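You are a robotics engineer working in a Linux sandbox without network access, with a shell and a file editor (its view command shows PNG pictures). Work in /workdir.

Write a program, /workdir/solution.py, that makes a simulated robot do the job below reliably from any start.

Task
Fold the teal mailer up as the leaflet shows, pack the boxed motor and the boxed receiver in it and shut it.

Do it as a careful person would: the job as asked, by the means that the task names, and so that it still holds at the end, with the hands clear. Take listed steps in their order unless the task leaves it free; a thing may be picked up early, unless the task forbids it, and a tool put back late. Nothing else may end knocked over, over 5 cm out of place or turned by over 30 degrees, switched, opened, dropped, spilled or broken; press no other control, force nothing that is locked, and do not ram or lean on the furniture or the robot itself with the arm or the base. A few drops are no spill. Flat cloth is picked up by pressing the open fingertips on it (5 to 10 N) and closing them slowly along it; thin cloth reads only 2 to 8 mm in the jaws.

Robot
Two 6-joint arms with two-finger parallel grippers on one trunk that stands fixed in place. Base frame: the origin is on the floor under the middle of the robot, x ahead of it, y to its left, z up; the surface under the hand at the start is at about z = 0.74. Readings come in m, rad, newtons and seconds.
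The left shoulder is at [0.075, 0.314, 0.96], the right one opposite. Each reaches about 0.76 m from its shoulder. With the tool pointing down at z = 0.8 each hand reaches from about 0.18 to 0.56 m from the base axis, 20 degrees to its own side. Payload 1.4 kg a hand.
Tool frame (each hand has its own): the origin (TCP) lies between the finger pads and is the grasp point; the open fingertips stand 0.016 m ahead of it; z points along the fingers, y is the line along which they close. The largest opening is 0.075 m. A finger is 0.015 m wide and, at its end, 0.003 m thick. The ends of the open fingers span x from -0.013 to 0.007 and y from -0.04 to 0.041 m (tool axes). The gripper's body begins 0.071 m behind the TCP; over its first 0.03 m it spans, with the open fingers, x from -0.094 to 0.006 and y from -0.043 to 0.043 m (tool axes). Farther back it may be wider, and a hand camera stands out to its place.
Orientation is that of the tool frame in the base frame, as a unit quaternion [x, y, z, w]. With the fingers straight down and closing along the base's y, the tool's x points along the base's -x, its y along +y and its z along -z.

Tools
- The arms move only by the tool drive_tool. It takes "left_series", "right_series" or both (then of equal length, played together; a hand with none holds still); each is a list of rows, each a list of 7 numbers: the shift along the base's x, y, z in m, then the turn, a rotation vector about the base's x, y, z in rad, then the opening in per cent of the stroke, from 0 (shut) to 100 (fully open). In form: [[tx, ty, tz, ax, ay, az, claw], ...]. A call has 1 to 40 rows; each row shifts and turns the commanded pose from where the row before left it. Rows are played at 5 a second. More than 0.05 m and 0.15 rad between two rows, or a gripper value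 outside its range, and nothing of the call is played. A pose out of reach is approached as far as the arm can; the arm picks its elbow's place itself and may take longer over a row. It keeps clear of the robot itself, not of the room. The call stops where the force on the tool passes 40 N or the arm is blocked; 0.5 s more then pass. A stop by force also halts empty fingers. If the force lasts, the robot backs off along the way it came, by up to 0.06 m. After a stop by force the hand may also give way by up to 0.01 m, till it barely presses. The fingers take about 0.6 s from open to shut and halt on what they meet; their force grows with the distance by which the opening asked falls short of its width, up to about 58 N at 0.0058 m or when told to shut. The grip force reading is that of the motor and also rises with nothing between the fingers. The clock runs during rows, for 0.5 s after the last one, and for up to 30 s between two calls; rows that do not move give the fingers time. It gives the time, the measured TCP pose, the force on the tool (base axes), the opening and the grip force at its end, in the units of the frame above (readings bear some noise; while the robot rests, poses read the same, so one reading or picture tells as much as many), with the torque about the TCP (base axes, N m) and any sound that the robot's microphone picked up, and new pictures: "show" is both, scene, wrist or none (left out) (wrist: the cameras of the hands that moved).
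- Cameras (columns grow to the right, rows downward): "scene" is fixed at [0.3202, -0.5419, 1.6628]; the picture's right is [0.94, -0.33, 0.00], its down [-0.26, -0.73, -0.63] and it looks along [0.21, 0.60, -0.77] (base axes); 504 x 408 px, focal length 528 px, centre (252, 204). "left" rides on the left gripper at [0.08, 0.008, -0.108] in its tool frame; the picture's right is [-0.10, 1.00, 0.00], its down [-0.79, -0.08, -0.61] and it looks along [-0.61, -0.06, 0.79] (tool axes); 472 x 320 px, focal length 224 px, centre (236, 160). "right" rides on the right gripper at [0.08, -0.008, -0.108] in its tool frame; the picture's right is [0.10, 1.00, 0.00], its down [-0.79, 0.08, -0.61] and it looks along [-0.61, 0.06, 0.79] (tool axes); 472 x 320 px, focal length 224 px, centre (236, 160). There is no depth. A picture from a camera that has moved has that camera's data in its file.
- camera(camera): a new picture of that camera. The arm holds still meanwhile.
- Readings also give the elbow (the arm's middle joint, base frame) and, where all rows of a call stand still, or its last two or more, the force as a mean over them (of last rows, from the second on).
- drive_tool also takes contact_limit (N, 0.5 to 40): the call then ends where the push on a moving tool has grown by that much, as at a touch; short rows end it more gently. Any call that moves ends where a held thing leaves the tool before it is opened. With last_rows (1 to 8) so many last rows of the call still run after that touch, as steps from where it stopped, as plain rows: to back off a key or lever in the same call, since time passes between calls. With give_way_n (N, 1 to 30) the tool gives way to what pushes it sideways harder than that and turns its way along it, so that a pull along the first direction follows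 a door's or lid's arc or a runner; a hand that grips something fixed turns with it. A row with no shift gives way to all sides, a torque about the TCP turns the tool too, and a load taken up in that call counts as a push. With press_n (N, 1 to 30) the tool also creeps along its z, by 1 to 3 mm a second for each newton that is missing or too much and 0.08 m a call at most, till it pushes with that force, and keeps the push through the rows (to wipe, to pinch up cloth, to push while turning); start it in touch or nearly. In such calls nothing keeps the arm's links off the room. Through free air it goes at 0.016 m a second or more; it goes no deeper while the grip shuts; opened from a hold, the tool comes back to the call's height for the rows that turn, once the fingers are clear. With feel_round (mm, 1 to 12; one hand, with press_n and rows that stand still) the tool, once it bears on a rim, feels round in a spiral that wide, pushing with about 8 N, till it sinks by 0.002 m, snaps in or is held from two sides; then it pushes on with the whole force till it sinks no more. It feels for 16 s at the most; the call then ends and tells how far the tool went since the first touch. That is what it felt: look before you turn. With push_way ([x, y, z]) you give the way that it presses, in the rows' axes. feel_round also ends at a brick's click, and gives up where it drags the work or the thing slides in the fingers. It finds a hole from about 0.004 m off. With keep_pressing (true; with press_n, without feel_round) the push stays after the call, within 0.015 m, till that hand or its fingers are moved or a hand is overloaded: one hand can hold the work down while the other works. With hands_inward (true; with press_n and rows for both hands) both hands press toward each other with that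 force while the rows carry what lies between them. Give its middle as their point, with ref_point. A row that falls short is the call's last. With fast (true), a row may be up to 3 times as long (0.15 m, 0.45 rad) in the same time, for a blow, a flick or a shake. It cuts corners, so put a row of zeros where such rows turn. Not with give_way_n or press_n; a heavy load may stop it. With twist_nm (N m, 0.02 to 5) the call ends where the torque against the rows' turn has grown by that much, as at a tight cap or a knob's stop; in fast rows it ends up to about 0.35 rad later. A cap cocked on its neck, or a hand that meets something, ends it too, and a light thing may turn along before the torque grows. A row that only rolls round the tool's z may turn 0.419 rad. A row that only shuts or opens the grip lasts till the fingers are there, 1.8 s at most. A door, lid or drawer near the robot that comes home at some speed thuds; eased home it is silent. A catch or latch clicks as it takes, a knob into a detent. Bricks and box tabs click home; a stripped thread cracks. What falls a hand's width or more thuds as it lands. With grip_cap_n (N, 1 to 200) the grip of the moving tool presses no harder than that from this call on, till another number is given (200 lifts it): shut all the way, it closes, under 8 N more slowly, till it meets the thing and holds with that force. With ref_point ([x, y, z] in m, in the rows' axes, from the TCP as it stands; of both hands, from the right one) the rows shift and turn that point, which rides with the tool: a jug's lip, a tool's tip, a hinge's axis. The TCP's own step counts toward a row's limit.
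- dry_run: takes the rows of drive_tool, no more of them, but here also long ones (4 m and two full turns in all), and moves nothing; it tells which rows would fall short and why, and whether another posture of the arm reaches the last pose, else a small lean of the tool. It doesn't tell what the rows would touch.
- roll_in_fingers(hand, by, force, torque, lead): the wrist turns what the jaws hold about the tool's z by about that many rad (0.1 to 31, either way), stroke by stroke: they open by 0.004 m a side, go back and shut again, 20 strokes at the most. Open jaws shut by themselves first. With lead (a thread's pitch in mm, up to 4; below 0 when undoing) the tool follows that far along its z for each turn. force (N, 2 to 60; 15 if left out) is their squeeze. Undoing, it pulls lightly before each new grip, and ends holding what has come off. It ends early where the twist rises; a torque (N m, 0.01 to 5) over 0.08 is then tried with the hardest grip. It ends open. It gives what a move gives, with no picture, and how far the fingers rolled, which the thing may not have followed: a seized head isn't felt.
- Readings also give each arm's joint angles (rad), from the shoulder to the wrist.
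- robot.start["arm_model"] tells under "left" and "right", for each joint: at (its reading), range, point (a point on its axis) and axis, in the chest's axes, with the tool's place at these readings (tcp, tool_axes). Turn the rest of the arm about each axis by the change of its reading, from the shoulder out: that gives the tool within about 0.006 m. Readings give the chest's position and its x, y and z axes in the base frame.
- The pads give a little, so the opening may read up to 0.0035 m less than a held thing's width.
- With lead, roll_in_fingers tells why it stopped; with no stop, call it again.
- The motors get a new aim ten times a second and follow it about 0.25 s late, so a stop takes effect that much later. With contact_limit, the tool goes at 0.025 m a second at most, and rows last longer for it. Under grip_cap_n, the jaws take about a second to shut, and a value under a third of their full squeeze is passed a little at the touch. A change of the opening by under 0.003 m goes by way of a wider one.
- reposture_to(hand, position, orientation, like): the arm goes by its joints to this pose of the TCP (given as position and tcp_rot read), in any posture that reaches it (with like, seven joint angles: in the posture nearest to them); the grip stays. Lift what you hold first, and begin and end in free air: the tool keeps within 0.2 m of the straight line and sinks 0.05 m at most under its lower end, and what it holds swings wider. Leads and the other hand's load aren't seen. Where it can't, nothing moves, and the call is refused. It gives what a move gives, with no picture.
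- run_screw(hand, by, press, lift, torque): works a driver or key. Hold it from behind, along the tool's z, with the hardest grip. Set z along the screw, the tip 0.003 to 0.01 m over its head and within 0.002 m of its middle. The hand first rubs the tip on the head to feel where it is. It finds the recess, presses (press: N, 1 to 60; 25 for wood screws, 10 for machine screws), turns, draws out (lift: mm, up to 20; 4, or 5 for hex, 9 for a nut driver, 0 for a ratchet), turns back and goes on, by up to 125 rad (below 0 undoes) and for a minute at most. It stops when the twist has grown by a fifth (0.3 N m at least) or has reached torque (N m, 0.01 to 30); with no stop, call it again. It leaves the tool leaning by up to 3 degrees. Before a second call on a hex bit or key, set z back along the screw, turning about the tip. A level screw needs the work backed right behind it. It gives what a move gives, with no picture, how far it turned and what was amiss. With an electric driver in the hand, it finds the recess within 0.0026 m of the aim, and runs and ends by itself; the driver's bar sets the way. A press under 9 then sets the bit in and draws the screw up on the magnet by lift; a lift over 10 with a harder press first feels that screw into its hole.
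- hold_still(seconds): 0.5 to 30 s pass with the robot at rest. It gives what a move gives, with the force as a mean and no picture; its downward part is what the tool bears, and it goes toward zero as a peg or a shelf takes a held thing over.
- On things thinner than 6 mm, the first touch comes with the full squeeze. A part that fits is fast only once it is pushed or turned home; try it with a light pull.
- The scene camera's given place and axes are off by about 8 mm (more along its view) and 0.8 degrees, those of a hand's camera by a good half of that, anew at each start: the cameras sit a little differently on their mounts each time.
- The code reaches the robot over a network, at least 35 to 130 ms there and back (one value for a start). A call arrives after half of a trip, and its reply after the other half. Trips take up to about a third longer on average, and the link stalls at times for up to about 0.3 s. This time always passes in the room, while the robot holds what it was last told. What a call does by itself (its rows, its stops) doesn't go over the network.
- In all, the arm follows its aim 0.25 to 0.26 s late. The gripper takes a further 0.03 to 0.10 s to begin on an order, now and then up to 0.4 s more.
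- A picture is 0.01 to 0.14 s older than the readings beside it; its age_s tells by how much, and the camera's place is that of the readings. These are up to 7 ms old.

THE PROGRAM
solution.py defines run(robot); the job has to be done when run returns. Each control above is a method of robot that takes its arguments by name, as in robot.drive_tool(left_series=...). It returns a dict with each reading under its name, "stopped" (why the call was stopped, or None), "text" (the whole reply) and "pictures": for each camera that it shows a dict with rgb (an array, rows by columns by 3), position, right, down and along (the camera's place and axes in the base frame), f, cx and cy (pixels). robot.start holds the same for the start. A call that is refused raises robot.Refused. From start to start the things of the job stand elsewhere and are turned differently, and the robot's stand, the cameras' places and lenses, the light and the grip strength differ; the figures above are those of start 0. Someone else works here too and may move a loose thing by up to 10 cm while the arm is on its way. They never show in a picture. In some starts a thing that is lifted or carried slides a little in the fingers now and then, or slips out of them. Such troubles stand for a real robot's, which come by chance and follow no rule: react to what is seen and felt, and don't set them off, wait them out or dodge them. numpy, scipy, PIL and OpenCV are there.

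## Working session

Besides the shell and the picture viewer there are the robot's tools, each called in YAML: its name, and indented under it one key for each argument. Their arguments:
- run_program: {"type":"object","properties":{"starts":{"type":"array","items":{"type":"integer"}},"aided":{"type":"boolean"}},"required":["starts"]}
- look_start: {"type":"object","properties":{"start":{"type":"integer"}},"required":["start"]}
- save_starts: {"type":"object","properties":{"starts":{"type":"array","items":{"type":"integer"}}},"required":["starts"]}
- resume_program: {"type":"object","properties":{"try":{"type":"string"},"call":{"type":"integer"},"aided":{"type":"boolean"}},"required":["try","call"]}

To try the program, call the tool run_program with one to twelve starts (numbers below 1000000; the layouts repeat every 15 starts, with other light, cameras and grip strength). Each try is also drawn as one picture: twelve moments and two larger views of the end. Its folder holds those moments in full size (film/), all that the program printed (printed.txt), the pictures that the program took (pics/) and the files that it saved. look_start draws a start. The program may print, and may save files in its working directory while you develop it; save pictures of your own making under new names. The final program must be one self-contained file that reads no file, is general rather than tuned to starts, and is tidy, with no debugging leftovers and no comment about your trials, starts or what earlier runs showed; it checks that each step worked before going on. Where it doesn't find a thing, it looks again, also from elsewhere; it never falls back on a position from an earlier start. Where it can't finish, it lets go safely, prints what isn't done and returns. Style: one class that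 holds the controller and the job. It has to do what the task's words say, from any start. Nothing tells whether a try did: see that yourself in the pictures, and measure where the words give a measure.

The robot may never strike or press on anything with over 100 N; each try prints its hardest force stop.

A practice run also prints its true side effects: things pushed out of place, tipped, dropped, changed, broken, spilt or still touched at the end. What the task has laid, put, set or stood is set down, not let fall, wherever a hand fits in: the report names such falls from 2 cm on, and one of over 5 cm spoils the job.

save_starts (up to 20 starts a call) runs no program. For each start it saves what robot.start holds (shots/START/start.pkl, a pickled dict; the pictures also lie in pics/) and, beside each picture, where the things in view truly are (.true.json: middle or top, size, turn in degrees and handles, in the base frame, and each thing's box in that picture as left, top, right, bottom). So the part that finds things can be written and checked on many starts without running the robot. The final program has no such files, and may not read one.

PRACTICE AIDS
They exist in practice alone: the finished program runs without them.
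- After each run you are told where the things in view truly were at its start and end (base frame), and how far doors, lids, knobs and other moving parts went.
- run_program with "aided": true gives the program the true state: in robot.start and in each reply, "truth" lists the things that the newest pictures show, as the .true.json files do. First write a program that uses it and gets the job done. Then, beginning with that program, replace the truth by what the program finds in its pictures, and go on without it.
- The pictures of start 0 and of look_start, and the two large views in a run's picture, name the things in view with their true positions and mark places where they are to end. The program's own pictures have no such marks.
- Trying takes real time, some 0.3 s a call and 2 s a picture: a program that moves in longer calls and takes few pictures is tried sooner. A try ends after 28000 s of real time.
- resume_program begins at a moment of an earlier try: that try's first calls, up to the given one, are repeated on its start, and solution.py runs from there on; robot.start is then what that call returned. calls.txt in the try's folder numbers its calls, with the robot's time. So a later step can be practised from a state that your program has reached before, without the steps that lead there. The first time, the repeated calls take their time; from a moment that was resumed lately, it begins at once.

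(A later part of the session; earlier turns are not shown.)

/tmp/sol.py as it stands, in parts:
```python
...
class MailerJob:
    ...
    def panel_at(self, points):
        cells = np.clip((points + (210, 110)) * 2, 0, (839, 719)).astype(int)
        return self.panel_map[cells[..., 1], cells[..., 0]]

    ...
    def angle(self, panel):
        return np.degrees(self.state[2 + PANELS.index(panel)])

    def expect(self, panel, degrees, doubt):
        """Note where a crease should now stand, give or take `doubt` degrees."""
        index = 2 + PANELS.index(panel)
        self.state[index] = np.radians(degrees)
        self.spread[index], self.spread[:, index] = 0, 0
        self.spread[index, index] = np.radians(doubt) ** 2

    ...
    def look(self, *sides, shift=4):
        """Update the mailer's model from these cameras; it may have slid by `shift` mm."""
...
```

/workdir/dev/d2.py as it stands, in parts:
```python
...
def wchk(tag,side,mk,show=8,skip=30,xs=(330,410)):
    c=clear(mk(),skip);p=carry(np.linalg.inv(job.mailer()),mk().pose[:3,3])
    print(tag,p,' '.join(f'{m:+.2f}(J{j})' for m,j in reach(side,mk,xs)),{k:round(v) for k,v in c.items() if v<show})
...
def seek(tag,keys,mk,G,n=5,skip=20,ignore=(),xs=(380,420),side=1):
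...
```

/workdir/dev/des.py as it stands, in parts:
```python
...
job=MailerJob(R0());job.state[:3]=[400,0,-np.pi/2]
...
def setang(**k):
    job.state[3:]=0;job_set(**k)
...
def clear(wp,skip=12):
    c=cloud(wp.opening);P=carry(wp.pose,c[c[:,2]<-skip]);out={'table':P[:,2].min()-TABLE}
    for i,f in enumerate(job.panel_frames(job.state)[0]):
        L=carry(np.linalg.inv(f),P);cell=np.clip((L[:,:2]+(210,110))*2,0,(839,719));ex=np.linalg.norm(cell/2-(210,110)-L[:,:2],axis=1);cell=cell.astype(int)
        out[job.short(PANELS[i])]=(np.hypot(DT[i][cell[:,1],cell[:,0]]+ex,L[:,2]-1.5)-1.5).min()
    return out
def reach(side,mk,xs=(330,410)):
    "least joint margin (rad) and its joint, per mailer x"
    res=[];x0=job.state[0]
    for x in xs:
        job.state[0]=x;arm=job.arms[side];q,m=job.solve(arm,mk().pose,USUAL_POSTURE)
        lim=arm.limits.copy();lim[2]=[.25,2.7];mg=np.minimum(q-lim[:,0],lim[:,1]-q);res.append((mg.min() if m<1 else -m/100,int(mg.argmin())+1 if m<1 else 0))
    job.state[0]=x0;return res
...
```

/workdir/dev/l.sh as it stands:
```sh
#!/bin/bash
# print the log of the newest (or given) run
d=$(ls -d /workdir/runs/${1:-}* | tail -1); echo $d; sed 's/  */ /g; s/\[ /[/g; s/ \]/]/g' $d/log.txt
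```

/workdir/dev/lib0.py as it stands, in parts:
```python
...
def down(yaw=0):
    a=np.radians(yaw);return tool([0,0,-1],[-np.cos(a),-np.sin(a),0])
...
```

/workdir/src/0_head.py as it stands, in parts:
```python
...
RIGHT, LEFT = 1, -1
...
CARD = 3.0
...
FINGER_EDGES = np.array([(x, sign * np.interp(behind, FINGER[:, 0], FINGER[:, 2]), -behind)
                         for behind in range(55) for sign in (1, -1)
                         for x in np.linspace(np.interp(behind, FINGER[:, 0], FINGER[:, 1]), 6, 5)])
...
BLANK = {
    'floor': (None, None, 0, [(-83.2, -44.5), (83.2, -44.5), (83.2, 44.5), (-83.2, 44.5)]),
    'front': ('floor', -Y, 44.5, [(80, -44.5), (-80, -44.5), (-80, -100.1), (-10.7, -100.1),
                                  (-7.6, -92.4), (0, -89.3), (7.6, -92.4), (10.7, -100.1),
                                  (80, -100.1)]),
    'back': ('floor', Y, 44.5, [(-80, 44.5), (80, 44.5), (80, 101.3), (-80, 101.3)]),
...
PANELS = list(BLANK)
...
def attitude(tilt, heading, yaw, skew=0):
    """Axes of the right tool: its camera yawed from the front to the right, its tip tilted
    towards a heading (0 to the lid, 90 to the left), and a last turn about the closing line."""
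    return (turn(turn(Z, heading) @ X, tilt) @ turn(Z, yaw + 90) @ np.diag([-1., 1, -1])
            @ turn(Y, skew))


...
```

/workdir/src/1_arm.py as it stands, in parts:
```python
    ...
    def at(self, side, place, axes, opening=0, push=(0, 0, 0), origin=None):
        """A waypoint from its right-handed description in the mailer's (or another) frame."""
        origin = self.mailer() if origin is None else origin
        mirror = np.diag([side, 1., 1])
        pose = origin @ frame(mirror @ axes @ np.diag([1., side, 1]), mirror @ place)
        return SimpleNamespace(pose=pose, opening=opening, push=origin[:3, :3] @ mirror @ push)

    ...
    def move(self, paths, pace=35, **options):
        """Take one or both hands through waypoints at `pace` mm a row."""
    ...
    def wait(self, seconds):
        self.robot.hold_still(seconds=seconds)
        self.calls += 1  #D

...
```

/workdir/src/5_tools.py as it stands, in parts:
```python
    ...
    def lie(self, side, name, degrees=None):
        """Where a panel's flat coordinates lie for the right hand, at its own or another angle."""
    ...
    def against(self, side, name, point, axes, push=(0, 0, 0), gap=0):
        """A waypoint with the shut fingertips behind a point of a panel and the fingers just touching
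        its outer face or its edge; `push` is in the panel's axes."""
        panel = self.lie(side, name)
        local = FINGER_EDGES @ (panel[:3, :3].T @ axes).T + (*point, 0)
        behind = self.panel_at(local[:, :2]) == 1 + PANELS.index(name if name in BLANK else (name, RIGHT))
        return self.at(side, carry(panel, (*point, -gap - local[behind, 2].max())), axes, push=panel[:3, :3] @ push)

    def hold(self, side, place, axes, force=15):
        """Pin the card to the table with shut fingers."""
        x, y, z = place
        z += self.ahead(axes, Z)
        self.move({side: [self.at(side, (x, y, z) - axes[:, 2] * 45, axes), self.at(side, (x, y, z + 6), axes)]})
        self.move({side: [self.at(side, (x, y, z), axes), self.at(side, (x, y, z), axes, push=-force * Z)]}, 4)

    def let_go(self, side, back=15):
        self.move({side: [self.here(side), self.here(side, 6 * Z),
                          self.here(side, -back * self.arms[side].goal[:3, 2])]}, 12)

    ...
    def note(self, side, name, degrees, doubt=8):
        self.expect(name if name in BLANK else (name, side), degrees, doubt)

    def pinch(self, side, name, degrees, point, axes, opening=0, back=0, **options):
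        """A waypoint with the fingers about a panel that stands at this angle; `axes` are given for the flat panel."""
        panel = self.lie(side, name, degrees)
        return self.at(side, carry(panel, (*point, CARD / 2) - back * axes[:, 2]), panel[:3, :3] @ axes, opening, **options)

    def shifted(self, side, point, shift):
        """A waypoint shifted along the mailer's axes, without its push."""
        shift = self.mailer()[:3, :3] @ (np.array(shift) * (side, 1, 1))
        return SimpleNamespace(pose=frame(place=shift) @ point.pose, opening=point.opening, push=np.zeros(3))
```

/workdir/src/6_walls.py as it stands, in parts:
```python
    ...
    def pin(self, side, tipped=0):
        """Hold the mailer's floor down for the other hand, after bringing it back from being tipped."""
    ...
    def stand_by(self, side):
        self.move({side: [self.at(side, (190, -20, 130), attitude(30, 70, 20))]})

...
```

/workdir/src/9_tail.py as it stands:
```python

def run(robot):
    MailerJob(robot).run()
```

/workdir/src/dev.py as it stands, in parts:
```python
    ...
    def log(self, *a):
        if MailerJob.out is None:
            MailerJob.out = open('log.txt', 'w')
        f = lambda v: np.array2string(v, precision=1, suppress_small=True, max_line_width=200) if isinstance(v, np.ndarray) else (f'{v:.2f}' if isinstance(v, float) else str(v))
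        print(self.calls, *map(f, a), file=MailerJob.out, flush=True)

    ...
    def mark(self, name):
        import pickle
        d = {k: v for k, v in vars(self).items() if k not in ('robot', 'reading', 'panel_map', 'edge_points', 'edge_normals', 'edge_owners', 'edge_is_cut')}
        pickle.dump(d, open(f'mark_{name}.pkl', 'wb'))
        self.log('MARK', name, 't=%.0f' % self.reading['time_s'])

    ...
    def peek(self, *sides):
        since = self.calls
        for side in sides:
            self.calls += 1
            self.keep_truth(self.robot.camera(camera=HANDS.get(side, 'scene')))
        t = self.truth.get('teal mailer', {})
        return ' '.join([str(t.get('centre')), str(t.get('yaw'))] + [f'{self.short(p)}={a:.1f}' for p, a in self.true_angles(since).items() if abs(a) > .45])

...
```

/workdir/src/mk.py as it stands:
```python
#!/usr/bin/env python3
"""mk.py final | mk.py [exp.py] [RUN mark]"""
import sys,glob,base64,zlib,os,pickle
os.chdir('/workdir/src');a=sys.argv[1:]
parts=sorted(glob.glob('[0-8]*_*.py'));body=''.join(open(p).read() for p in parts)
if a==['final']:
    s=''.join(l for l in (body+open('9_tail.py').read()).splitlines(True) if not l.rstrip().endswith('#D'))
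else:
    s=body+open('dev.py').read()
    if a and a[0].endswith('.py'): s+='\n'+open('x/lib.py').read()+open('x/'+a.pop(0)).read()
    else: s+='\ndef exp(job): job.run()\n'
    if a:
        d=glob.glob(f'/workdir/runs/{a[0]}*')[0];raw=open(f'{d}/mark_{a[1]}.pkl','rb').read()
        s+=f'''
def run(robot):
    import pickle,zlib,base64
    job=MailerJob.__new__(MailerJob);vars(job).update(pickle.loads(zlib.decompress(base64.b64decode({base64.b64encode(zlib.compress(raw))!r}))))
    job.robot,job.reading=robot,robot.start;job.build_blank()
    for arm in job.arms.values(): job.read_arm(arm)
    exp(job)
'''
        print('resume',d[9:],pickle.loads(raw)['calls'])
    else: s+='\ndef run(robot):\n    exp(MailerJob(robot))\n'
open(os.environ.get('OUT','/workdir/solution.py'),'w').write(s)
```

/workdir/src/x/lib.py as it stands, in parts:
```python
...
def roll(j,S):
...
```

```bash
cd /workdir/dev; cat des.py d2.py f1.py; echo ------; cat opt.py | head -40
```

```text
import os,sys,pickle,time,numpy as np
os.system('OUT=/tmp/sol.py /workdir/src/mk.py');sys.path.insert(0,'/tmp');os.chdir('/tmp')
from sol import *
from scipy.spatial import cKDTree,ConvexHull
np.set_printoptions(precision=1,suppress=True,linewidth=170)
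MailerJob.out=open('/dev/null','w')
class R0: start=pickle.load(open('/workdir/shots/0/start.pkl','rb'))
job=MailerJob(R0());job.state[:3]=[400,0,-np.pi/2]
_c={}
def cloud(w):
    if w not in _c:
        P=[]
        for piece in job.hand_shape(w):
            for t in piece[ConvexHull(piece).simplices].astype(float):
                n=int(max(np.linalg.norm(t[0]-t[1]),np.linalg.norm(t[0]-t[2]),np.linalg.norm(t[1]-t[2]))/5)+1
                P+=[t[0]+(t[1]-t[0])*i/n+(t[2]-t[0])*j/n for i in range(n+1) for j in range(n+1-i)]
        _c[w]=np.unique(np.round(np.array(P)/2.5),axis=0)*2.5
    return _c[w]
DT=[cv2.distanceTransform(np.uint8(job.panel_map!=i+1),cv2.DIST_L2,5)/2 for i in range(len(PANELS))]
def setang(**k):
    job.state[3:]=0;job_set(**k)
def job_set(**k):
    for p in PANELS[1:]:
        n=job.short(p)
        for key in (n[1:] if not isinstance(p,str) else None,n):
            if key in k: job.state[2+PANELS.index(p)]=np.radians(k[key])
def clear(wp,skip=12):
    c=cloud(wp.opening);P=carry(wp.pose,c[c[:,2]<-skip]);out={'table':P[:,2].min()-TABLE}
    for i,f in enumerate(job.panel_frames(job.state)[0]):
        L=carry(np.linalg.inv(f),P);cell=np.clip((L[:,:2]+(210,110))*2,0,(839,719));ex=np.linalg.norm(cell/2-(210,110)-L[:,:2],axis=1);cell=cell.astype(int)
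        out[job.short(PANELS[i])]=(np.hypot(DT[i][cell[:,1],cell[:,0]]+ex,L[:,2]-1.5)-1.5).min()
    return out
def reach(side,mk,xs=(330,410)):
    "least joint margin (rad) and its joint, per mailer x"
    res=[];x0=job.state[0]
    for x in xs:
        job.state[0]=x;arm=job.arms[side];q,m=job.solve(arm,mk().pose,USUAL_POSTURE)
        lim=arm.limits.copy();lim[2]=[.25,2.7];mg=np.minimum(q-lim[:,0],lim[:,1]-q);res.append((mg.min() if m<1 else -m/100,int(mg.argmin())+1 if m<1 else 0))
    job.state[0]=x0;return res
def check(tag,side,place,axes,opening=0,skip=12,show=8,xs=(330,410)):
    mk=lambda:job.at(side,place,axes,opening);c=clear(mk(),skip)
    print(tag,np.array(place,float),' '.join(f'{m:+.2f}(J{j})' for m,j in reach(side,mk,xs)),{k:round(v) for k,v in c.items() if v<show})
def on(panel,x,y,z=0):
    return carry(np.linalg.inv(job.mailer())@job.panel_frames(job.state)[0][PANELS.index(panel)],(x,y,z))
from des import *
def wchk(tag,side,mk,show=8,skip=30,xs=(330,410)):
    c=clear(mk(),skip);p=carry(np.linalg.inv(job.mailer()),mk().pose[:3,3])
    print(tag,p,' '.join(f'{m:+.2f}(J{j})' for m,j in reach(side,mk,xs)),{k:round(v) for k,v in c.items() if v<show})
if __name__=='__main__':
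  for th in (15,30,60,90,120,150):
    setang(back=th,lid=10 if th>15 else 0)
    for a in [(55,90,0),(55,75,0),(60,80,-10),(50,100,10),(45,110,40)]:
        wchk(f'{th} {a}',1,lambda:job.against(1,'tuck',(50,197),attitude(*a)))
def gap(a,b,sa=-1):
    "a: waypoint of side sa, b of the other"
    A,B=[job.arms[s] for s in (sa,-sa)];A.width,B.width=a.opening,b.opening
    a,b=[job.body(arm,job.solve(arm,w.pose,USUAL_POSTURE)[0]) for arm,w in ((A,a),(B,b))]
    return min(cKDTree(a[i]).query(b[k])[0].min()-36*(i+k) for i in (0,1) for k in (0,1))
def qs(side,w):
    arm=job.arms[side];q,m=job.solve(arm,w.pose,USUAL_POSTURE);qa=q+job.levers(arm,q)@w.push/STIFFNESS
    lim=arm.limits.copy();lim[2]=[.4,2.7];arm.width=w.opening
    mg=min(np.minimum(x-lim[:,0],lim[:,1]-x).min() for x in (q,qa)) if m<1 else -1
    return mg,[job.body(arm,x) for x in (q,qa)]
def trees(side,ws):
    B=[qs(side,w)[1] for w in ws]
    return [[cKDTree(np.vstack([b[k][i] for b in B])) for i in (0,1)] for k in (0,1)]
def gaps(T,b):
    return [min(T[k][i].query(b[k][n],distance_upper_bound=150)[0].min()-36*(i+n) for i in (0,1) for n in (0,1)) for k in (0,1)]
def holders(tag,ws,angs,places,force=16,G=None,n=6,side=-1):
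    "best holder attitudes against the other hand's waypoints ws and the card states angs"
    import opt
    st=job.state.copy();T=trees(-side,ws);G=G or opt.grid(range(0,56,7),range(0,151,15),range(-60,121,15))
    D=np.min([opt.field(a,['floor']) for a in angs],0);job.state=st
    for p in places:
        p=np.array(p,float);S=opt.score(D,p,G);res=[]
        for i in np.argsort(-S):
            if S[i]<.5: break
            mg,b=qs(side,job.at(side,p,attitude(*G[i]),0,(0,0,-force)))
            if mg>.1:
                g=gaps(T,b);res.append((min(g[0]-5,g[1],S[i]*25),G[i],S[i],mg,g))
        print(tag,p,' | '.join(f'{a} c{s:.1f} m{m:.2f} g{g[0]:.0f}/{g[1]:.0f}' for _,a,s,m,g in sorted(res,reverse=True)[:n]),flush=True)
def seek(tag,keys,mk,G,n=5,skip=20,ignore=(),xs=(380,420),side=1):
    "keys: list of angle dicts; mk(attitude tuple)->waypoint; ranks by clearance and joint margin"
    res=[]
    for g in G:
        s=99;why=''
        for k in keys:
            setang(**k);c=cloud(mk(g).opening);c=c[c[:,2]<-skip][::3];P=carry(mk(g).pose,c);need=2-c[:,2]*.1
            v=((P[:,2]-TABLE)/need).min()
            if v<s: s,why=v,'table'
            for i,f in enumerate(job.panel_frames(job.state)[0]):
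                nm=job.short(PANELS[i])
                if nm in ignore or abs(f[2,2]-1)+abs(f[2,3]-TABLE)<1e-6: continue
                L=carry(np.linalg.inv(f),P);cell=np.clip((L[:,:2]+(210,110))*2,0,(839,719));ex=np.linalg.norm(cell/2-(210,110)-L[:,:2],axis=1);cell=cell.astype(int)
                v=((np.hypot(DT[i][cell[:,1],cell[:,0]]+ex,L[:,2]-1.5)-1.5)/need).min()
                if v<s: s,why=v,nm
            if s<0: break
        if s<0: continue
        m=(9,0)
        for k in (keys[0],keys[-1]):
            setang(**k);m=min(m,*reach(side,lambda:mk(g),xs))
        if m[0]>.08: res.append((min(s,1.5)+min(m[0],.4),g,s,why,m))
    print(tag,' | '.join(f'{g} c{s:.1f}{w} m{m[0]:.2f}J{m[1]}' for _,g,s,w,m in sorted(res,reverse=True)[:n]),flush=True)
from d2 import *
import itertools
def contact(name,point,A):
    panel=job.lie(1,name);local=FINGER_EDGES@(panel[:3,:3].T@A).T+(*point,0)
    b=job.panel_at(local[:,:2])==1+PANELS.index((name,1));k=np.argmax(np.where(b,local[:,2],-99))
    return abs(local[k,1])-44.5,local[k,0]-80,-FINGER_EDGES[k,2]
def row(name,sh,pt,g,es=(0,25,50,80,112)):
    out=[]
    for e in es:
        w=np.interp(e,(0,25,70,112),(88,94,90,86));setang(front=w,back=45,lid=8,**{sh:e});A=attitude(*g)
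        mk=lambda:job.against(1,name,pt,A);c=clear(mk(),0);c.pop(sh);k=min(c,key=c.get)
        out.append('%d: u%d v%d s%d %s%d m%.2f'%(e,*contact(name,pt,A),k,c[k],min(reach(1,mk,(380,420)))[0]))
    print(pt,g,' | '.join(out))
for g in [(40,92,-25,-8),(35,80,-25,-8),(40,80,0,-20),(40,90,-15,-15),(35,70,60,-10),(40,60,90,-10),(35,70,-30,0)]: row('front ear','Rfe',(108,-64),g)
# holder search for the wrap
W=[];A=[]
def finger(a):
    setang(front=88,back=45,lid=8,Rfe=90,Rbe=90,Ro=a[0],Rt=a[1],Ri=a[2]);panel=job.lie(1,'inner')
    tilt = np.interp(sum(a), (90, 135, 160, 195, 220, 240, 270), (48, 50, 40, 31, 20, 8, -8))
    axes = attitude(tilt, 90, 0, np.interp(sum(a), (100, 200), (-20, -28)))
    place = carry(panel, (185, 2, - job.ahead(axes, panel[:3, 2], 1)))
    return job.at(1, place + turn(Y, tilt) @ X * 29, axes, 58,panel[:3,2]*2)
S=[(46,1,1),(90,16,12),(90,55,9),(90,95,8),(89,105,32),(89,105,48),(89,75,97),(89,90,90)]
for a in S: wchk(str(a),1,lambda:finger(a),skip=4,xs=(380,420));W.append(finger(a))
import opt
G=opt.grid(range(0,43,7),range(45,136,15),range(-30,91,15));G=[g+(k,) for g in G for k in (0,-15,-28)]
base=dict(front=88,back=45,lid=8)
holders('2nd',W,[dict(base,Rfe=90,Rbe=90,Ro=90,Rt=90,Ri=90,Lfe=90,Lbe=90,Lo=90,Lt=90,Li=0)],[(10,0,6),(20,0,6),(20,-10,6)],G=G,n=5)
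holders('1st',W,[dict(base,Rfe=54,Rbe=54,Lfe=90,Lbe=90,Lo=90,Lt=90,Li=0)],[(10,0,6),(20,0,6)],G=G,n=5)
------
"""offline attitude search. key=(angles dict, place, opening, ignore list, other hand wp-args or None)"""
from des import *
from scipy.ndimage import distance_transform_edt
LO=np.array([-330,-330,-3.]);CELL=3.;SH=(221,201,122)
FL={}
for i,p in enumerate(PANELS):
    r,c=np.nonzero(job.panel_map[::3,::3]==i+1);FL[p]=np.c_[c*1.5-210,r*1.5-110,np.full(len(r),1.5)]
def wp_local(side,place,axes,opening=0):
    return np.linalg.inv(job.mailer())@job.at(side,place,axes,opening).pose
def field(ang,ignore=(),other=None):
    setang(**ang);occ=np.zeros(SH,bool);Mi=np.linalg.inv(job.mailer())
    P=[carry(Mi@f,FL[p]) for p,f in zip(PANELS,job.panel_frames(job.state)[0]) if job.short(p) not in ignore]
    if other: P.append(carry(wp_local(*other),fullcloud(other[3] if len(other)>3 else 0)))
    I=np.round((np.vstack(P)-LO)/CELL).astype(int);I=I[((I>=0)&(I<SH)).all(1)];occ[tuple(I.T)]=True
    D=distance_transform_edt(~occ)*CELL-1.5
    return np.minimum(D,(np.arange(SH[2])*CELL+LO[2])[None,None]).astype(np.float32)
def fullcloud(w):
    a=np.linspace(0,2*np.pi,24);cyl=np.array([(-44+34*np.cos(t),34*np.sin(t),-s) for t in a for s in range(215,290,8)])
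    return np.vstack([cloud(w),cyl])
def grid(tilts=range(0,76,5),heads=range(-30,131,10),yaws=range(-90,181,15)):
    return [(t,h,y) for t in tilts for h in (heads if t else [0]) for y in yaws]
def score(D,place,G,opening=0,skip=14,fn=None):
    c=fullcloud(opening);c=c[c[:,2]<-skip];c=c[np.unique(np.round(c/5),axis=0,return_index=True)[1]];need=(2-c[:,2]*.12).astype(np.float32)
    out=np.empty(len(G))
    for k,g in enumerate(G):
        A=attitude(*g);P=c@A.T+(place(A) if callable(place) else place)
        I=np.clip(np.round((P-LO)/CELL).astype(int),0,np.array(SH)-1)
        out[k]=(D[I[:,0],I[:,1],I[:,2]]/need).min()
    return out
def ikm(place,g,xs=(330,410)):
    A=attitude(*g);p=place(A) if callable(place) else place
    r=[];arm=job.arms[1];x0=job.state[0]
    for x in xs:
        job.state[0]=x;q,m=job.solve(arm,job.at(1,p,A).pose,USUAL_POSTURE)
        lim=arm.limits.copy();lim[2]=[.55,2.6];mg=np.minimum(q-lim[:,0],lim[:,1]-q);r.append((mg.min() if m<1 else -1,int(mg.argmin())+1))
    job.state[0]=x0;return min(r)
def best(tag,keys,G=None,n=6,skip=14,margin=.12,cap=1.6):
    "keys: dicts with ang, place, [opening, ignore, other]; all for the right hand"
    G=G or grid();S=np.array([score(field(k['ang'],k.get('ignore',()),k.get('other')),k['place'],G,k.get('opening',0),skip) for k in keys]).min(0)
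    res=[];tried=0
```

```bash
cd /workdir/dev; cat > g1.py <<'E'
from d2 import *
import opt
base=dict(front=70,fe=90,be=90,o=90,t=90,i=90,lid=7)
G=[(t,h,y,k) for t in (50,60,68,75) for h in (85,95,105,115) for y in (-30,-15,0,20,45) for k in (0,-15,-28)]
for pt in [(64,92),(70,88)]:
    seek(str(pt),[dict(base,back=b) for b in (43,65,92)],lambda g:job.against(1,'back',pt,attitude(*g)),G,skip=15,ignore=('back','Rw','Rbe'),xs=(380,410))
E
time python3 g1.py
```

```text
(64, 92) (50, 95, 20, 0) c0.5Ro m0.67J5 | (50, 85, 20, 0) c0.4Ro m0.72J5 | (50, 85, 20, -15) c0.4Rt m0.56J3 | (50, 115, 20, -15) c0.3Ro m0.66J5 | (68, 115, 0, -28) c0.3Ro m0.55J5
(70, 88) (68, 115, 20, -15) c0.6Ro m0.36J5 | (50, 105, 20, 0) c0.6Ro m0.28J3 | (60, 115, 20, -15) c0.5Ro m0.49J5 | (60, 95, 0, 0) c0.5Ro m0.49J5 | (60, 115, 0, -15) c0.4Ro m0.58J5
real	0m17.593s
user	0m17.120s
sys	0m0.261s
```

```bash
cd /workdir/dev; cat > g2.py <<'E'
from d2 import *
import opt
base=dict(front=70,fe=90,be=90,o=90,t=90,i=90,lid=7,back=43)
def contact(name,point,A):
    panel=job.lie(1,name);local=FINGER_EDGES@(panel[:3,:3].T@A).T+(*point,0)
    b=job.panel_at(local[:,:2])==1+PANELS.index(name if name in BLANK else (name,1));k=np.argmax(np.where(b,local[:,2],-99))
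    return local[k,0],local[k,1],-FINGER_EDGES[k,2]
for g in [(55,90,0,-20),(50,80,0,-20),(50,70,0,-20),(55,100,-5,-21),(45,70,0,-28),(60,90,-15,-25),(55,75,-15,-25)]:
    out=[]
    for w in (0,25,50,90,125,158):
        setang(**base,Rw=w);A=attitude(*g);mk=lambda:job.against(1,'wing',(109,153),A);c=clear(mk(),0);c.pop('Rw');k=min(c,key=c.get)
        out.append('%d: %d,%d s%d %s%d m%.2f'%(w,*contact('wing',(109,153),A),k,c[k],min(reach(1,mk,(380,410)))[0]))
    print(g,' | '.join(out))
E
time python3 g2.py
```

```text
(55, 90, 0, -20) 0: 118,157 s21 lid37 m0.70 | 25: 118,154 s12 lid37 m0.70 | 50: 118,152 s8 lid37 m0.72 | 90: 113,150 s0 lid31 m0.71 | 125: 106,159 s0 lid23 m0.74 | 158: 103,156 s0 lid7 m0.79
(50, 80, 0, -20) 0: 118,157 s27 lid39 m0.80 | 25: 118,152 s13 lid37 m0.68 | 50: 118,151 s9 lid38 m0.61 | 90: 113,149 s0 lid33 m0.58 | 125: 107,160 s0 lid25 m0.62 | 158: 103,157 s0 lid11 m0.68
(50, 70, 0, -20) 0: 118,154 s32 lid42 m0.67 | 25: 118,151 s15 lid37 m0.54 | 50: 118,150 s9 lid38 m0.47 | 90: 112,148 s0 lid35 m0.45 | 125: 113,148 s0 lid27 m0.49 | 158: 103,157 s0 lid12 m0.56
(55, 100, -5, -21) 0: 118,161 s21 lid37 m0.70 | 25: 118,157 s12 lid38 m0.70 | 50: 111,151 s0 lid36 m0.71 | 90: 114,151 s0 lid30 m0.74 | 125: 105,159 s0 lid21 m0.76 | 158: 103,155 s0 lid4 m0.78
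(45, 70, 0, -28) 0: 115,158 s54 table30 m0.67 | 25: 118,150 s17 lid37 m0.45 | 50: 118,149 s11 lid37 m0.39 | 90: 111,148 s0 lid36 m0.37 | 125: 113,148 s0 lid29 m0.42 | 158: 103,158 s0 lid13 m0.49
(60, 90, -15, -25) 0: 118,160 s23 lid37 m0.77 | 25: 118,156 s13 lid37 m0.73 | 50: 118,154 s9 lid38 m0.66 | 90: 113,151 s0 lid32 m0.61 | 125: 115,151 s0 lid23 m0.65 | 158: 102,154 s0 lid9 m0.71
(55, 75, -15, -25) 0: 118,159 s35 lid43 m0.65 | 25: 118,153 s15 lid36 m0.50 | 50: 118,152 s10 lid38 m0.44 | 90: 112,150 s0 lid35 m0.41 | 125: 114,150 s0 lid27 m0.45 | 158: 102,156 s0 lid11 m0.52
real	0m5.552s
user	0m5.543s
sys	0m0.215s
```

```bash
cd /workdir/src; cat > 8_lid.py <<'E'

    # ---- Lid ----

    def fold_wing(self, side, most=158):
        """Fold a wing nearly flat and hold it there, so that it springs back to square."""
        start, rest = self.angle(('wing', side)), self.angle('lid')

        def poker(degrees, force=0, gap=0):
            self.note(side, 'wing', degrees)
            self.expect('lid', rest + force * 4 * np.cos(np.radians(degrees)), 3)
            return self.against(side, 'wing', (109, 153), attitude(55, 85, 0, -20), force * Z, gap)

        behind = poker(start, gap=5)
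        self.move({side: [self.shifted(side, behind, (60, -10, 40)), self.shifted(side, behind, (32, 0, 6))]})
        self.move({side: [behind]}, 6)
        self.move({side: [poker(degrees, 1.6) for degrees in np.linspace(start + 8, most, 12)]}, 6)
        self.log('wing', self.peek(side, -side))  #D
        self.wait(10)
        self.move({side: [poker(135, 1), poker(112, .5), poker(92), poker(85, gap=8)]}, 10)
        self.move({side: [self.shifted(side, poker(85, gap=8), (45, -5, 30))]})
        self.note(side, 'wing', most * .6)
        self.look(side)
E
cat > x/a.py <<'E'
def exp(j):
    j.verbose=True
    j.look(RIGHT,LEFT,shift=8)
    j.pin(LEFT);j.fold_wing(RIGHT);j.mark('wing')
    def bp(d,f=0,gap=0):
        j.expect('back',d,8);return j.against(RIGHT,'back',(66,90),attitude(52,95,20,0),f*Z,gap)
    def fp(d,f=0,gap=0):
        j.expect('front',d,8);return j.against(RIGHT,'front',(48,-90),attitude(32,25,75,-12),f*Z,gap)
    j.stand_by(RIGHT)
    b=fp(63,gap=6);j.move({RIGHT:[j.shifted(RIGHT,b,(15,-15,50)),b]},15)
    for d,f in [(70,2),(75,3),(80,4),(85,5),(90,6),(90,8)]:
        j.move({RIGHT:[fp(d,f)]},3);j.log(d,f,j.peek(RIGHT)[:60])
    j.move({RIGHT:[fp(85),fp(70,gap=6),j.shifted(RIGHT,fp(70,gap=6),(15,-10,60))]},8);j.expect('front',85,10)
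    j.stand_by(RIGHT);j.let_go(LEFT,90);j.look(RIGHT,LEFT,shift=8)
    A=attitude(14,60,70);j.move({LEFT:[j.at(LEFT,(25,-5,100),A)]});j.hold(LEFT,(15,-5,CARD),A,22)
    b=bp(43,gap=5);j.move({RIGHT:[j.shifted(RIGHT,b,(60,0,60)),j.shifted(RIGHT,b,(30,0,15))]});j.move({RIGHT:[b]},6)
    for d,f in [(47,2),(50,3),(54,4),(58,5),(65,6),(75,6),(90,6)]:
        j.move({RIGHT:[bp(d,f)]},3);j.log(d,f,j.peek(RIGHT,LEFT)[:70])
    j.move({RIGHT:[bp(85),bp(70,gap=5),j.shifted(RIGHT,bp(70,gap=5),(50,10,30))]},8);j.log(j.peek(RIGHT,LEFT))
E
./mk.py a.py 079 sides; python3 ../dev/sim.py
```

```text
resume runs/079_start11 247
257 ['run:1389', 'exp:1373'] GAP 1@16/18
258 ['run:1389', 'exp:1375'] GAP 2@4/5
259 ['run:1389', 'exp:1375'] GAP 1@1/2
260 ['run:1389', 'exp:1375'] GAP 2@1/2
261 ['run:1389', 'exp:1375'] GAP 1@1/2 AIMGAP 21@1/2
262 ['run:1389', 'exp:1375'] GAP 2@0/2 AIMGAP 17@1/2
263 ['run:1389', 'exp:1375'] GAP 3@0/1 AIMGAP 14@0/1
264 ['run:1389', 'exp:1376'] GAP 1@2/14
ok t=68
```

```bash
cd /workdir/src; python3 - <<'E'
s=open('x/a.py').read()
s=s.replace("    j.stand_by(RIGHT)\n    b=fp","    j.stand_by(RIGHT);j.let_go(LEFT,90);A=attitude(14,80,45);j.move({LEFT:[j.at(LEFT,(40,15,100),A)]});j.hold(LEFT,(22,15,CARD),A,22)\n    b=fp")
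s=s.replace("attitude(32,25,75,-12)","attitude(38,30,75,-12)")
open('x/a.py','w').write(s)
E
./mk.py a.py 079 sides; python3 ../dev/sim.py
```

```text
resume runs/079_start11 247
261 ['run:1389', 'exp:1373'] rJ3 0.09
267 ['run:1389', 'exp:1375'] AIMGAP 18@0/1
ok t=78
```

resume_program:
  try: "runs/079_start11"
  call: 247
  aided: true

```text
start 11: the program crashed; ended at 548 s after 39 calls; force stops 0; side effects: mb box is still touched; picture: runs/081_start11/film.png
truly, at the start (base frame, m): teal mailer middle [0.485, -0.05, 0.741], turned -88.0 degrees; boxed motor middle [0.521, 0.229, 0.75], turned -107.0 degrees; teal mailer inside top [0.489, -0.05, 0.743], turned -88.0 degrees; boxed receiver middle [0.601, -0.247, 0.748], turned -136.0 degrees; stubby aerial middle [0.418, 0.51, 0.761], turned -90.0 degrees; pink drone battery middle [0.42, 0.42, 0.753], turned -93.0 degrees; red thumb nut middle [0.416, -0.503, 0.747], turned -90.0 degrees; red thumb nut middle [0.416, -0.555, 0.747], turned -90.0 degrees; purple thumb nut middle [0.418, 0.563, 0.748], turned -90.0 degrees; guard post middle [0.49, -0.515, 0.784], turned -90.0 degrees; guard post middle [0.49, -0.56, 0.784], turned -90.0 degrees; brass spacer block middle [0.416, -0.635, 0.746], turned -87.0 degrees; guard post middle [0.49, -0.605, 0.784], turned -90.0 degrees; yellow push-on propeller middle [0.548, 0.408, 0.748], turned -39.0 degrees; red push-on propeller middle [0.548, 0.533, 0.748], turned -70.0 degrees; top plate middle [0.418, 0.725, 0.746], turned -88.0 degrees
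truly, at the end (base frame, m): teal mailer middle [0.41, -0.014, 0.741], turned -82.0 degrees; boxed motor middle [0.521, 0.23, 0.75], turned -107.0 degrees; teal mailer inside top [0.414, -0.014, 0.743], turned -82.0 degrees; boxed receiver middle [0.601, -0.247, 0.748], turned -136.0 degrees; teal mailer front wall middle [0.359, -0.022, 0.769], turned to 75.5 degrees (shut 90.0, open 0.0); teal mailer left inner wall middle [0.398, 0.062, 0.771], turned to 89.3 degrees (shut 90.0, open 0.0); teal mailer left outer wall middle [0.397, 0.069, 0.77], turned to 89.3 degrees (shut 90.0, open 0.0); teal mailer left front ear middle [0.366, 0.06, 0.772], turned to 89.1 degrees (shut 90.0, open 0.0); teal mailer left wall top middle [0.398, 0.065, 0.799], turned to 90.0 degrees (shut 90.0, open 0.0); teal mailer back wall middle [0.476, -0.005, 0.759], turned to 38.2 degrees (shut 90.0, open 0.0); teal mailer left back ear middle [0.451, 0.073, 0.773], turned to 88.7 degrees (shut 90.0, open 0.0); teal mailer right inner wall middle [0.421, -0.09, 0.771], turned to 89.3 degrees (shut 90.0, open 0.0); teal mailer right outer wall middle [0.422, -0.097, 0.77], turned to 89.3 degrees (shut 90.0, open 0.0); teal mailer right front ear middle [0.389, -0.098, 0.772], turned to 89.1 degrees (shut 90.0, open 0.0); teal mailer right wall top middle [0.421, -0.094, 0.799], turned to 90.0 degrees (shut 90.0, open 0.0); teal mailer right back ear middle [0.474, -0.086, 0.773], turned to 88.7 degrees (shut 90.0, open 0.0)
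truly, parts that move: teal mailer left wall top turns from 90 (shut) to 0 (open) degrees: 90.6 at the start, 90 to 90.6 on the way, 90 at the end; teal mailer left outer wall turns from 90 (shut) to 0 (open) degrees: 88.8 at the start, 88.8 to 89.3 on the way, 89.3 at the end; teal mailer left inner wall turns from 90 (shut) to 0 (open) degrees: 88.7 at the start, 88.7 to 89.3 on the way, 89.3 at the end; teal mailer left back ear turns from 90 (shut) to 0 (open) degrees: 88.4 at the start, 88.3 to 88.7 on the way, 88.7 at the end; teal mailer left front ear turns from 90 (shut) to 0 (open) degrees: 88.6 at the start, 88.6 to 89.1 on the way, 89.1 at the end; teal mailer left lid wing turns from 90 (shut) to 0 (open) degrees: 0 at the start, 0 to 0 on the way, 0 at the end; teal mailer right wall top turns from 90 (shut) to 0 (open) degrees: 90.6 at the start, 90 to 90.6 on the way, 90 at the end; teal mailer right outer wall turns from 90 (shut) to 0 (open) degrees: 88.8 at the start, 88.8 to 89.3 on the way, 89.3 at the end
Traceback (most recent call last):
  File "solution.py", line 1389, in run
    exp(job)
    ~~~^^^^^
  File "solution.py", line 1379, in exp
    b=bp(43,gap=5);j.move({RIGHT:[j.shifted(RIGHT,b,(60,0,60)),j.shifted(RIGHT,b,(30,0,15))]});j.move({RIGHT:[b]},6)
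                   ~~~~~~^^^^^^^^^^^^^^^^^^^^^^^^^^^^^^^^^^^^^^^^^^^^^^^^^^^^^^^^^^^^^^^^^^^^^
  File "solution.py", line 290, in move
    plans = {side: self.plan(self.arms[side], path, pace) for side, path in paths.items()}
                   ~~~~~~~~~^^^^^^^^^^^^^^^^^^^^^^^^^^^^^
  File "solution.py", line 273, in plan
    joints = self.joints_for(arm, pose, after.wanted)
  File "solution.py", line 237, in joints_for
    raise Failed(f'the {arm.name} hand cannot reach its place')
<run_path>.Failed: the right hand cannot reach its place
```

```bash
cd /workdir; dev/l.sh | cut -c1-200
```

```text
/workdir/runs/081_start11
249 LOOK [1, -1] 0.86/337 [399.5 0.1] -86.5 d [-10.6 -3.3] front=63(63) back=43 lid=7(7) Rfe=89(89) Rbe=88 Ro=90(89) Rt=91~4(91) Ri=89~4(89) Lfe=89(89) Lbe=89(88) Lo=89(89) Lt=91~4(91) Li=89~4(89)
250 l [26.4 -0.3 18.1] e [6.4 -2.3 1.1] F [-1.3 0.2 -1.7] w0
251 l [27.5 -3.1 1.5] e [7.5 -5.1 -3.] F [-0.2 -0.2 -15.3] w0
252 r [140.6 140.8 67.1] e [-0.3 -0.8 0.3] F [0.2 -0. 0.3] w0
253 r [109.3 140.4 60.8] e [0.5 -1.2 0.1] F [-0.4 0.5 -0.3] w0
254 r [46.6 115. 84.8] e [7.2 3.7 -3.9] F [-2.1 0.8 -0.5] w0
256 wing [0.4, -0.012, 0.741] -89.0 front=62.9 back=38.3 lid=2.9 Rbe=88.3 Rw=146.1 Ro=88.8 Ri=88.7 Lfe=88.7 Lbe=88.3 Lo=88.8 Lt=90.6 Li=88.7
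258 r [88.5 92.1 99.4] e [0.1 -0.4 -3.1] F [0.1 0.2 0.7] w0
259 r [133.3 86.2 129.9] e [-0.1 -1.3 -2.6] F [0.3 -0.2 0.5] w0
260 LOOK [1] 0.89/110 [399.9 3.6] -86.1 d [0.4 3.5] front=63(63) back=38(38) lid=6 Rfe=89(89) Rbe=89 Rw=88(87) Ro=89(89) Rt=91~4(91) Ri=89~4(89) Lfe=89(89) Lbe=88(88) Lo=89(89) Lt=91~4(91) Li=89~4(89)
260 MARK wing t=506
261 r [189. -22.1 129.2] e [-1. -2.1 -0.8] F [0.6 -0. 1.9] w0
262 l [40.7 -11.5 91.3] e [5.3 -2.2 -0.5] F [-1. 0.3 -1.4] w0
263 l [46. 12.7 100.3] e [6. -2.3 0.3] F [-0.3 -0.4 0.9] w0
264 l [28.9 13.2 11.3] e [6.9 -1.8 0.8] F [-0.4 -0.6 1.] w0
265 l [30.6 11.4 0.6] e [8.6 -3.6 -3.9] F [0.2 -0.8 -19.5] w0
266 r [48.1 -78.1 35.2] e [0.1 -1. -0.7] F [-1.4 2.3 -3.] w0
267 r [47. -69. 41.9] e [-1. -3.3 -0.3] F [-0.9 4.5 -2.6] w0
268 70 2 [0.4, -0.012, 0.741] -89.0 front=63.0 back=38.2 lid=6.7 Rfe=
269 r [47. -68.1 42.3] e [-1. -6.9 -1.8] F [-1.7 7.5 -5.2] w0
270 75 3 [0.4, -0.012, 0.741] -89.0 front=63.4 back=38.2 lid=6.7 Rfe=
271 r [47.1 -59. 46.2] e [-0.9 -2.1 0.7] F [-0.8 6. -1.7] w0
272 80 4 [0.4, -0.012, 0.741] -88.0 front=74.1 back=38.2 lid=6.7 Rfe=
273 r [46.2 -56.2 44.] e [-1.8 -3.6 -2.4] F [0.3 5.4 0.4] w0
274 85 5 [0.4, -0.012, 0.741] -88.0 front=75.4 back=38.2 lid=6.7 Rfe=
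275 r [48. -50.1 45.] e [0. -1.9 -2.] F [0.6 5.4 1.4] w0
276 90 6 [0.405, -0.013, 0.741] -85.0 front=75.5 back=38.2 lid=6.9 Rf
277 r [50.9 -43.4 48.1] e [2.9 4.8 1.1] F [0.6 5.2 3.4] w0
278 90 8 [0.41, -0.014, 0.741] -82.0 front=75.6 back=38.2 lid=7.2 Rfe
279 r [63. -81.8 100.5] e [-0. -0.5 0.3] F [-1. 1.8 -2.4] w0
280 r [190.1 -20.7 129.5] e [0.1 -0.7 -0.5] F [0.1 0.1 0.4] w0
281 l [49. 8. 91.4] e [5.6 -3.2 -0.5] F [-0.4 -0.1 0.8] w0
283 LOOK [1, -1] 0.87/370 [410.5 0.1] -79.1 d [10.7 -3.5] front=75(76) back=38(38) lid=7(7) Rfe=89 Rbe=89 Rw=88 Ro=90(89) Rt=90~4(90) Ri=89~4(89) Lfe=89(89) Lbe=90(89) Lo=91(89) Lt=90~4(90) Li=89~4(89
284 l [32. -6.3 98.8] e [7. -1.3 -1.2] F [0.1 -1. 2.] w0
285 l [20.3 -5.8 12.1] e [5.3 -0.8 1.6] F [-0.1 -0.6 0.6] w0
286 l [23.5 -11. -0.8] e [8.5 -6. -5.4] F [0.8 -0.9 -19.] w0
286 UNREACH right [126. 94.7 74.4] [0.1 1.7 -0.2 1.8 0.7 -0.5] 27.68
```

```bash
cd /workdir/dev
cat > g3.py <<'E'
from d2 import *
def contact(name,point,A):
    panel=job.lie(1,name);local=FINGER_EDGES@(panel[:3,:3].T@A).T+(*point,0)
    b=job.panel_at(local[:,:2])==1+PANELS.index((name,1));k=np.argmax(np.where(b,local[:,2],-99))
    return abs(local[k,1])-44.5,local[k,0]-80,-FINGER_EDGES[k,2]
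def row(name,sh,pt,g,es=(0,50,90,112,132,152)):
    out=[]
    for e in es:
        c=np.cos(np.radians(e));setang(front=80+10*c,back=43+8*c,lid=7,**{sh:e});A=attitude(*g)
        mk=lambda:job.against(1,name,pt,A);c=clear(mk(),0);c.pop(sh);k=min(c,key=c.get)
        out.append('%d: u%d v%d s%d %s%d m%.2f'%(e,*contact(name,pt,A),k,c[k],min(reach(1,mk,(380,410)))[0]))
    print(pt,g,' | '.join(out))
for g in [(40,92,-25,-8),(40,100,-25,0),(40,110,-10,0),(35,120,-25,0),(45,105,0,5),(30,110,-40,5)]: row('front ear','Rfe',(108,-64),g)
for g in [(55,90,-15,-25),(50,75,-15,-25),(50,60,-15,-25),(45,70,0,-28)]: row('back ear','Rbe',(109,70),g,(50,90,112,132,152))
# ear pinch
for pt in [(104,74),(106,70)]:
  for t in (45,52,60):
    for b in (43,67,92):
        setang(front=80,back=92,lid=7,fe=90,be=90,o=36);A0=job.lie(1,'back ear')[:3,:3].T@attitude(t,0,0)
        setang(front=80,back=b,lid=7,fe=90,be=90,o=36)
        wchk(f'{pt} {t} {b}',1,lambda:job.pinch(1,'back ear',90,pt,A0,24 if b==43 else 3),skip=3,xs=(380,410),show=10)
E
time python3 g3.py
```

```text
(108, -64) (40, 92, -25, -8) 0: u29 v39 s13 Ro19 m0.30 | 50: u19 v34 s0 Ro17 m0.47 | 90: u22 v24 s0 Ro21 m0.51 | 112: u22 v26 s0 front20 m0.51 | 132: u23 v28 s0 front17 m0.50 | 152: u21 v25 s0 front11 m0.48
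(108, -64) (40, 100, -25, 0) 0: u26 v38 s15 Ri14 m0.53 | 50: u19 v38 s4 Ri15 m0.74 | 90: u23 v24 s0 Rw13 m0.78 | 112: u23 v26 s0 Rw14 m0.78 | 132: u24 v28 s0 front18 m0.76 | 152: u22 v25 s0 front12 m0.73
(108, -64) (40, 110, -10, 0) 0: u37 v39 s31 Ri16 m0.59 | 50: u20 v38 s5 Rw6 m0.79 | 90: u23 v23 s0 Rw3 m0.78 | 112: u23 v25 s0 Rw7 m0.79 | 132: u24 v26 s0 Rbe7 m0.82 | 152: u24 v28 s0 Rbe6 m0.84
(108, -64) (35, 120, -25, 0) 0: u33 v39 s26 Ri13 m0.74 | 50: u18 v38 s4 Rbe12 m0.65 | 90: u23 v24 s0 Rw1 m0.62 | 112: u23 v26 s0 Rw-1 m0.63 | 132: u24 v28 s0 Rw3 m0.66 | 152: u23 v25 s0 Rbe7 m0.69
(108, -64) (45, 105, 0, 5) 0: u40 v35 s32 Ri12 m0.65 | 50: u22 v38 s6 Rw10 m0.70 | 90: u18 v34 s0 Rw2 m0.69 | 112: u23 v24 s0 Rbe0 m0.72 | 132: u24 v25 s0 Rbe-1 m0.73 | 152: u24 v26 s0 Rbe-1 m0.73
(108, -64) (30, 110, -40, 5) 0: u27 v39 s17 Ri12 m0.69 | 50: u34 v39 s18 Ri13 m0.76 | 90: u23 v26 s0 Rbe15 m0.75 | 112: u23 v28 s0 Rbe11 m0.76 | 132: u23 v30 s0 Rbe10 m0.79 | 152: u23 v26 s0 Rbe9 m0.82
(109, 70) (55, 90, -15, -25) 50: u27 v39 s10 Ro27 m0.42 | 90: u23 v33 s0 back26 m0.40 | 112: u23 v34 s0 back22 m0.42 | 132: u22 v34 s0 back16 m0.45 | 152: u28 v22 s0 back10 m0.48
(109, 70) (50, 75, -15, -25) 50: u25 v39 s11 Ro25 m0.24 | 90: u22 v32 s0 back28 m0.23 | 112: u22 v33 s0 back25 m0.25 | 132: u22 v34 s0 back20 m0.29 | 152: u19 v30 s0 back12 m0.32
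(109, 70) (50, 60, -15, -25) 50: u22 v38 s12 Ro23 m0.11 | 90: u22 v30 s0 back29 m0.10 | 112: u22 v32 s0 back27 m0.13 | 132: u21 v33 s0 back23 m0.17 | 152: u19 v30 s0 back15 m0.21
(109, 70) (45, 70, 0, -28) 50: u21 v38 s11 table21 m0.16 | 90: u20 v31 s0 back29 m0.15 | 112: u20 v32 s0 back27 m0.18 | 132: u20 v32 s0 back22 m0.22 | 152: u19 v28 s0 Rfe14 m0.25
(104, 74) 45 43 [80.  49.7 39.2] +0.43(J4) +0.28(J4) {'lid': -1, 'tuck': -1, 'Rw': -1}
(104, 74) 45 67 [80.  33.9 38. ] +0.89(J3) +1.03(J3) {'lid': -1, 'tuck': -1, 'Rbe': 1, 'Rw': -1}
(104, 74) 45 92 [80.  19.5 30.1] +0.39(J3) +0.49(J3) {'lid': -1, 'tuck': -1, 'Rfe': 5, 'Rbe': 1, 'Rw': -1}
(104, 74) 52 43 [80.  49.7 39.2] +0.63(J4) +0.53(J4) {'lid': -1, 'tuck': -1, 'Rw': 2}
(104, 74) 52 67 [80.  33.9 38. ] +0.75(J3) +0.88(J3) {'lid': -1, 'tuck': -1, 'Rbe': 1, 'Rw': 1}
(104, 74) 52 92 [80.  19.5 30.1] +0.30(J3) +0.39(J3) {'lid': -1, 'tuck': -1, 'Rfe': 2, 'Rbe': 1, 'Rw': 1}
(104, 74) 60 43 [80.  49.7 39.2] +0.84(J4) +0.76(J4) {}
(104, 74) 60 67 [80.  33.9 38. ] +0.60(J3) +0.72(J3) {'Rbe': 1}
(104, 74) 60 92 [80.  19.5 30.1] +0.21(J3) +0.30(J3) {'table': -1, 'front': 5, 'Rfe': 1, 'Rbe': 1}
(106, 70) 45 43 [80.  45.4 37.9] +0.45(J4) +0.31(J4) {'lid': -1, 'tuck': -1, 'Rw': -1}
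(106, 70) 45 67 [80.  30.5 35.1] +0.87(J3) +1.01(J3) {'lid': -1, 'tuck': -1, 'Rbe': 1, 'Rw': -1}
(106, 70) 45 92 [80.  17.6 26.1] +0.39(J3) +0.48(J3) {'lid': -1, 'tuck': -1, 'Rfe': 2, 'Rbe': 1, 'Rw': -1}
(106, 70) 52 43 [80.  45.4 37.9] +0.64(J4) +0.55(J4) {'lid': -1, 'tuck': -1, 'Rw': 3}
(106, 70) 52 67 [80.  30.5 35.1] +0.73(J3) +0.86(J3) {'lid': -1, 'tuck': -1, 'Rbe': 1, 'Rw': 2}
(106, 70) 52 92 [80.  17.6 26.1] +0.29(J3) +0.38(J3) {'lid': -1, 'tuck': -1, 'Rfe': 1, 'Rbe': 1, 'Rw': 2}
(106, 70) 60 43 [80.  45.4 37.9] +0.85(J4) +0.78(J4) {}
(106, 70) 60 67 [80.  30.5 35.1] +0.59(J3) +0.70(J3) {'Rbe': 1}
(106, 70) 60 92 [80.  17.6 26.1] +0.21(J3) +0.29(J3) {'table': -5, 'front': 0, 'Rfe': 0, 'Rbe': 1}
real	0m6.182s
user	0m5.870s
sys	0m0.251s
```

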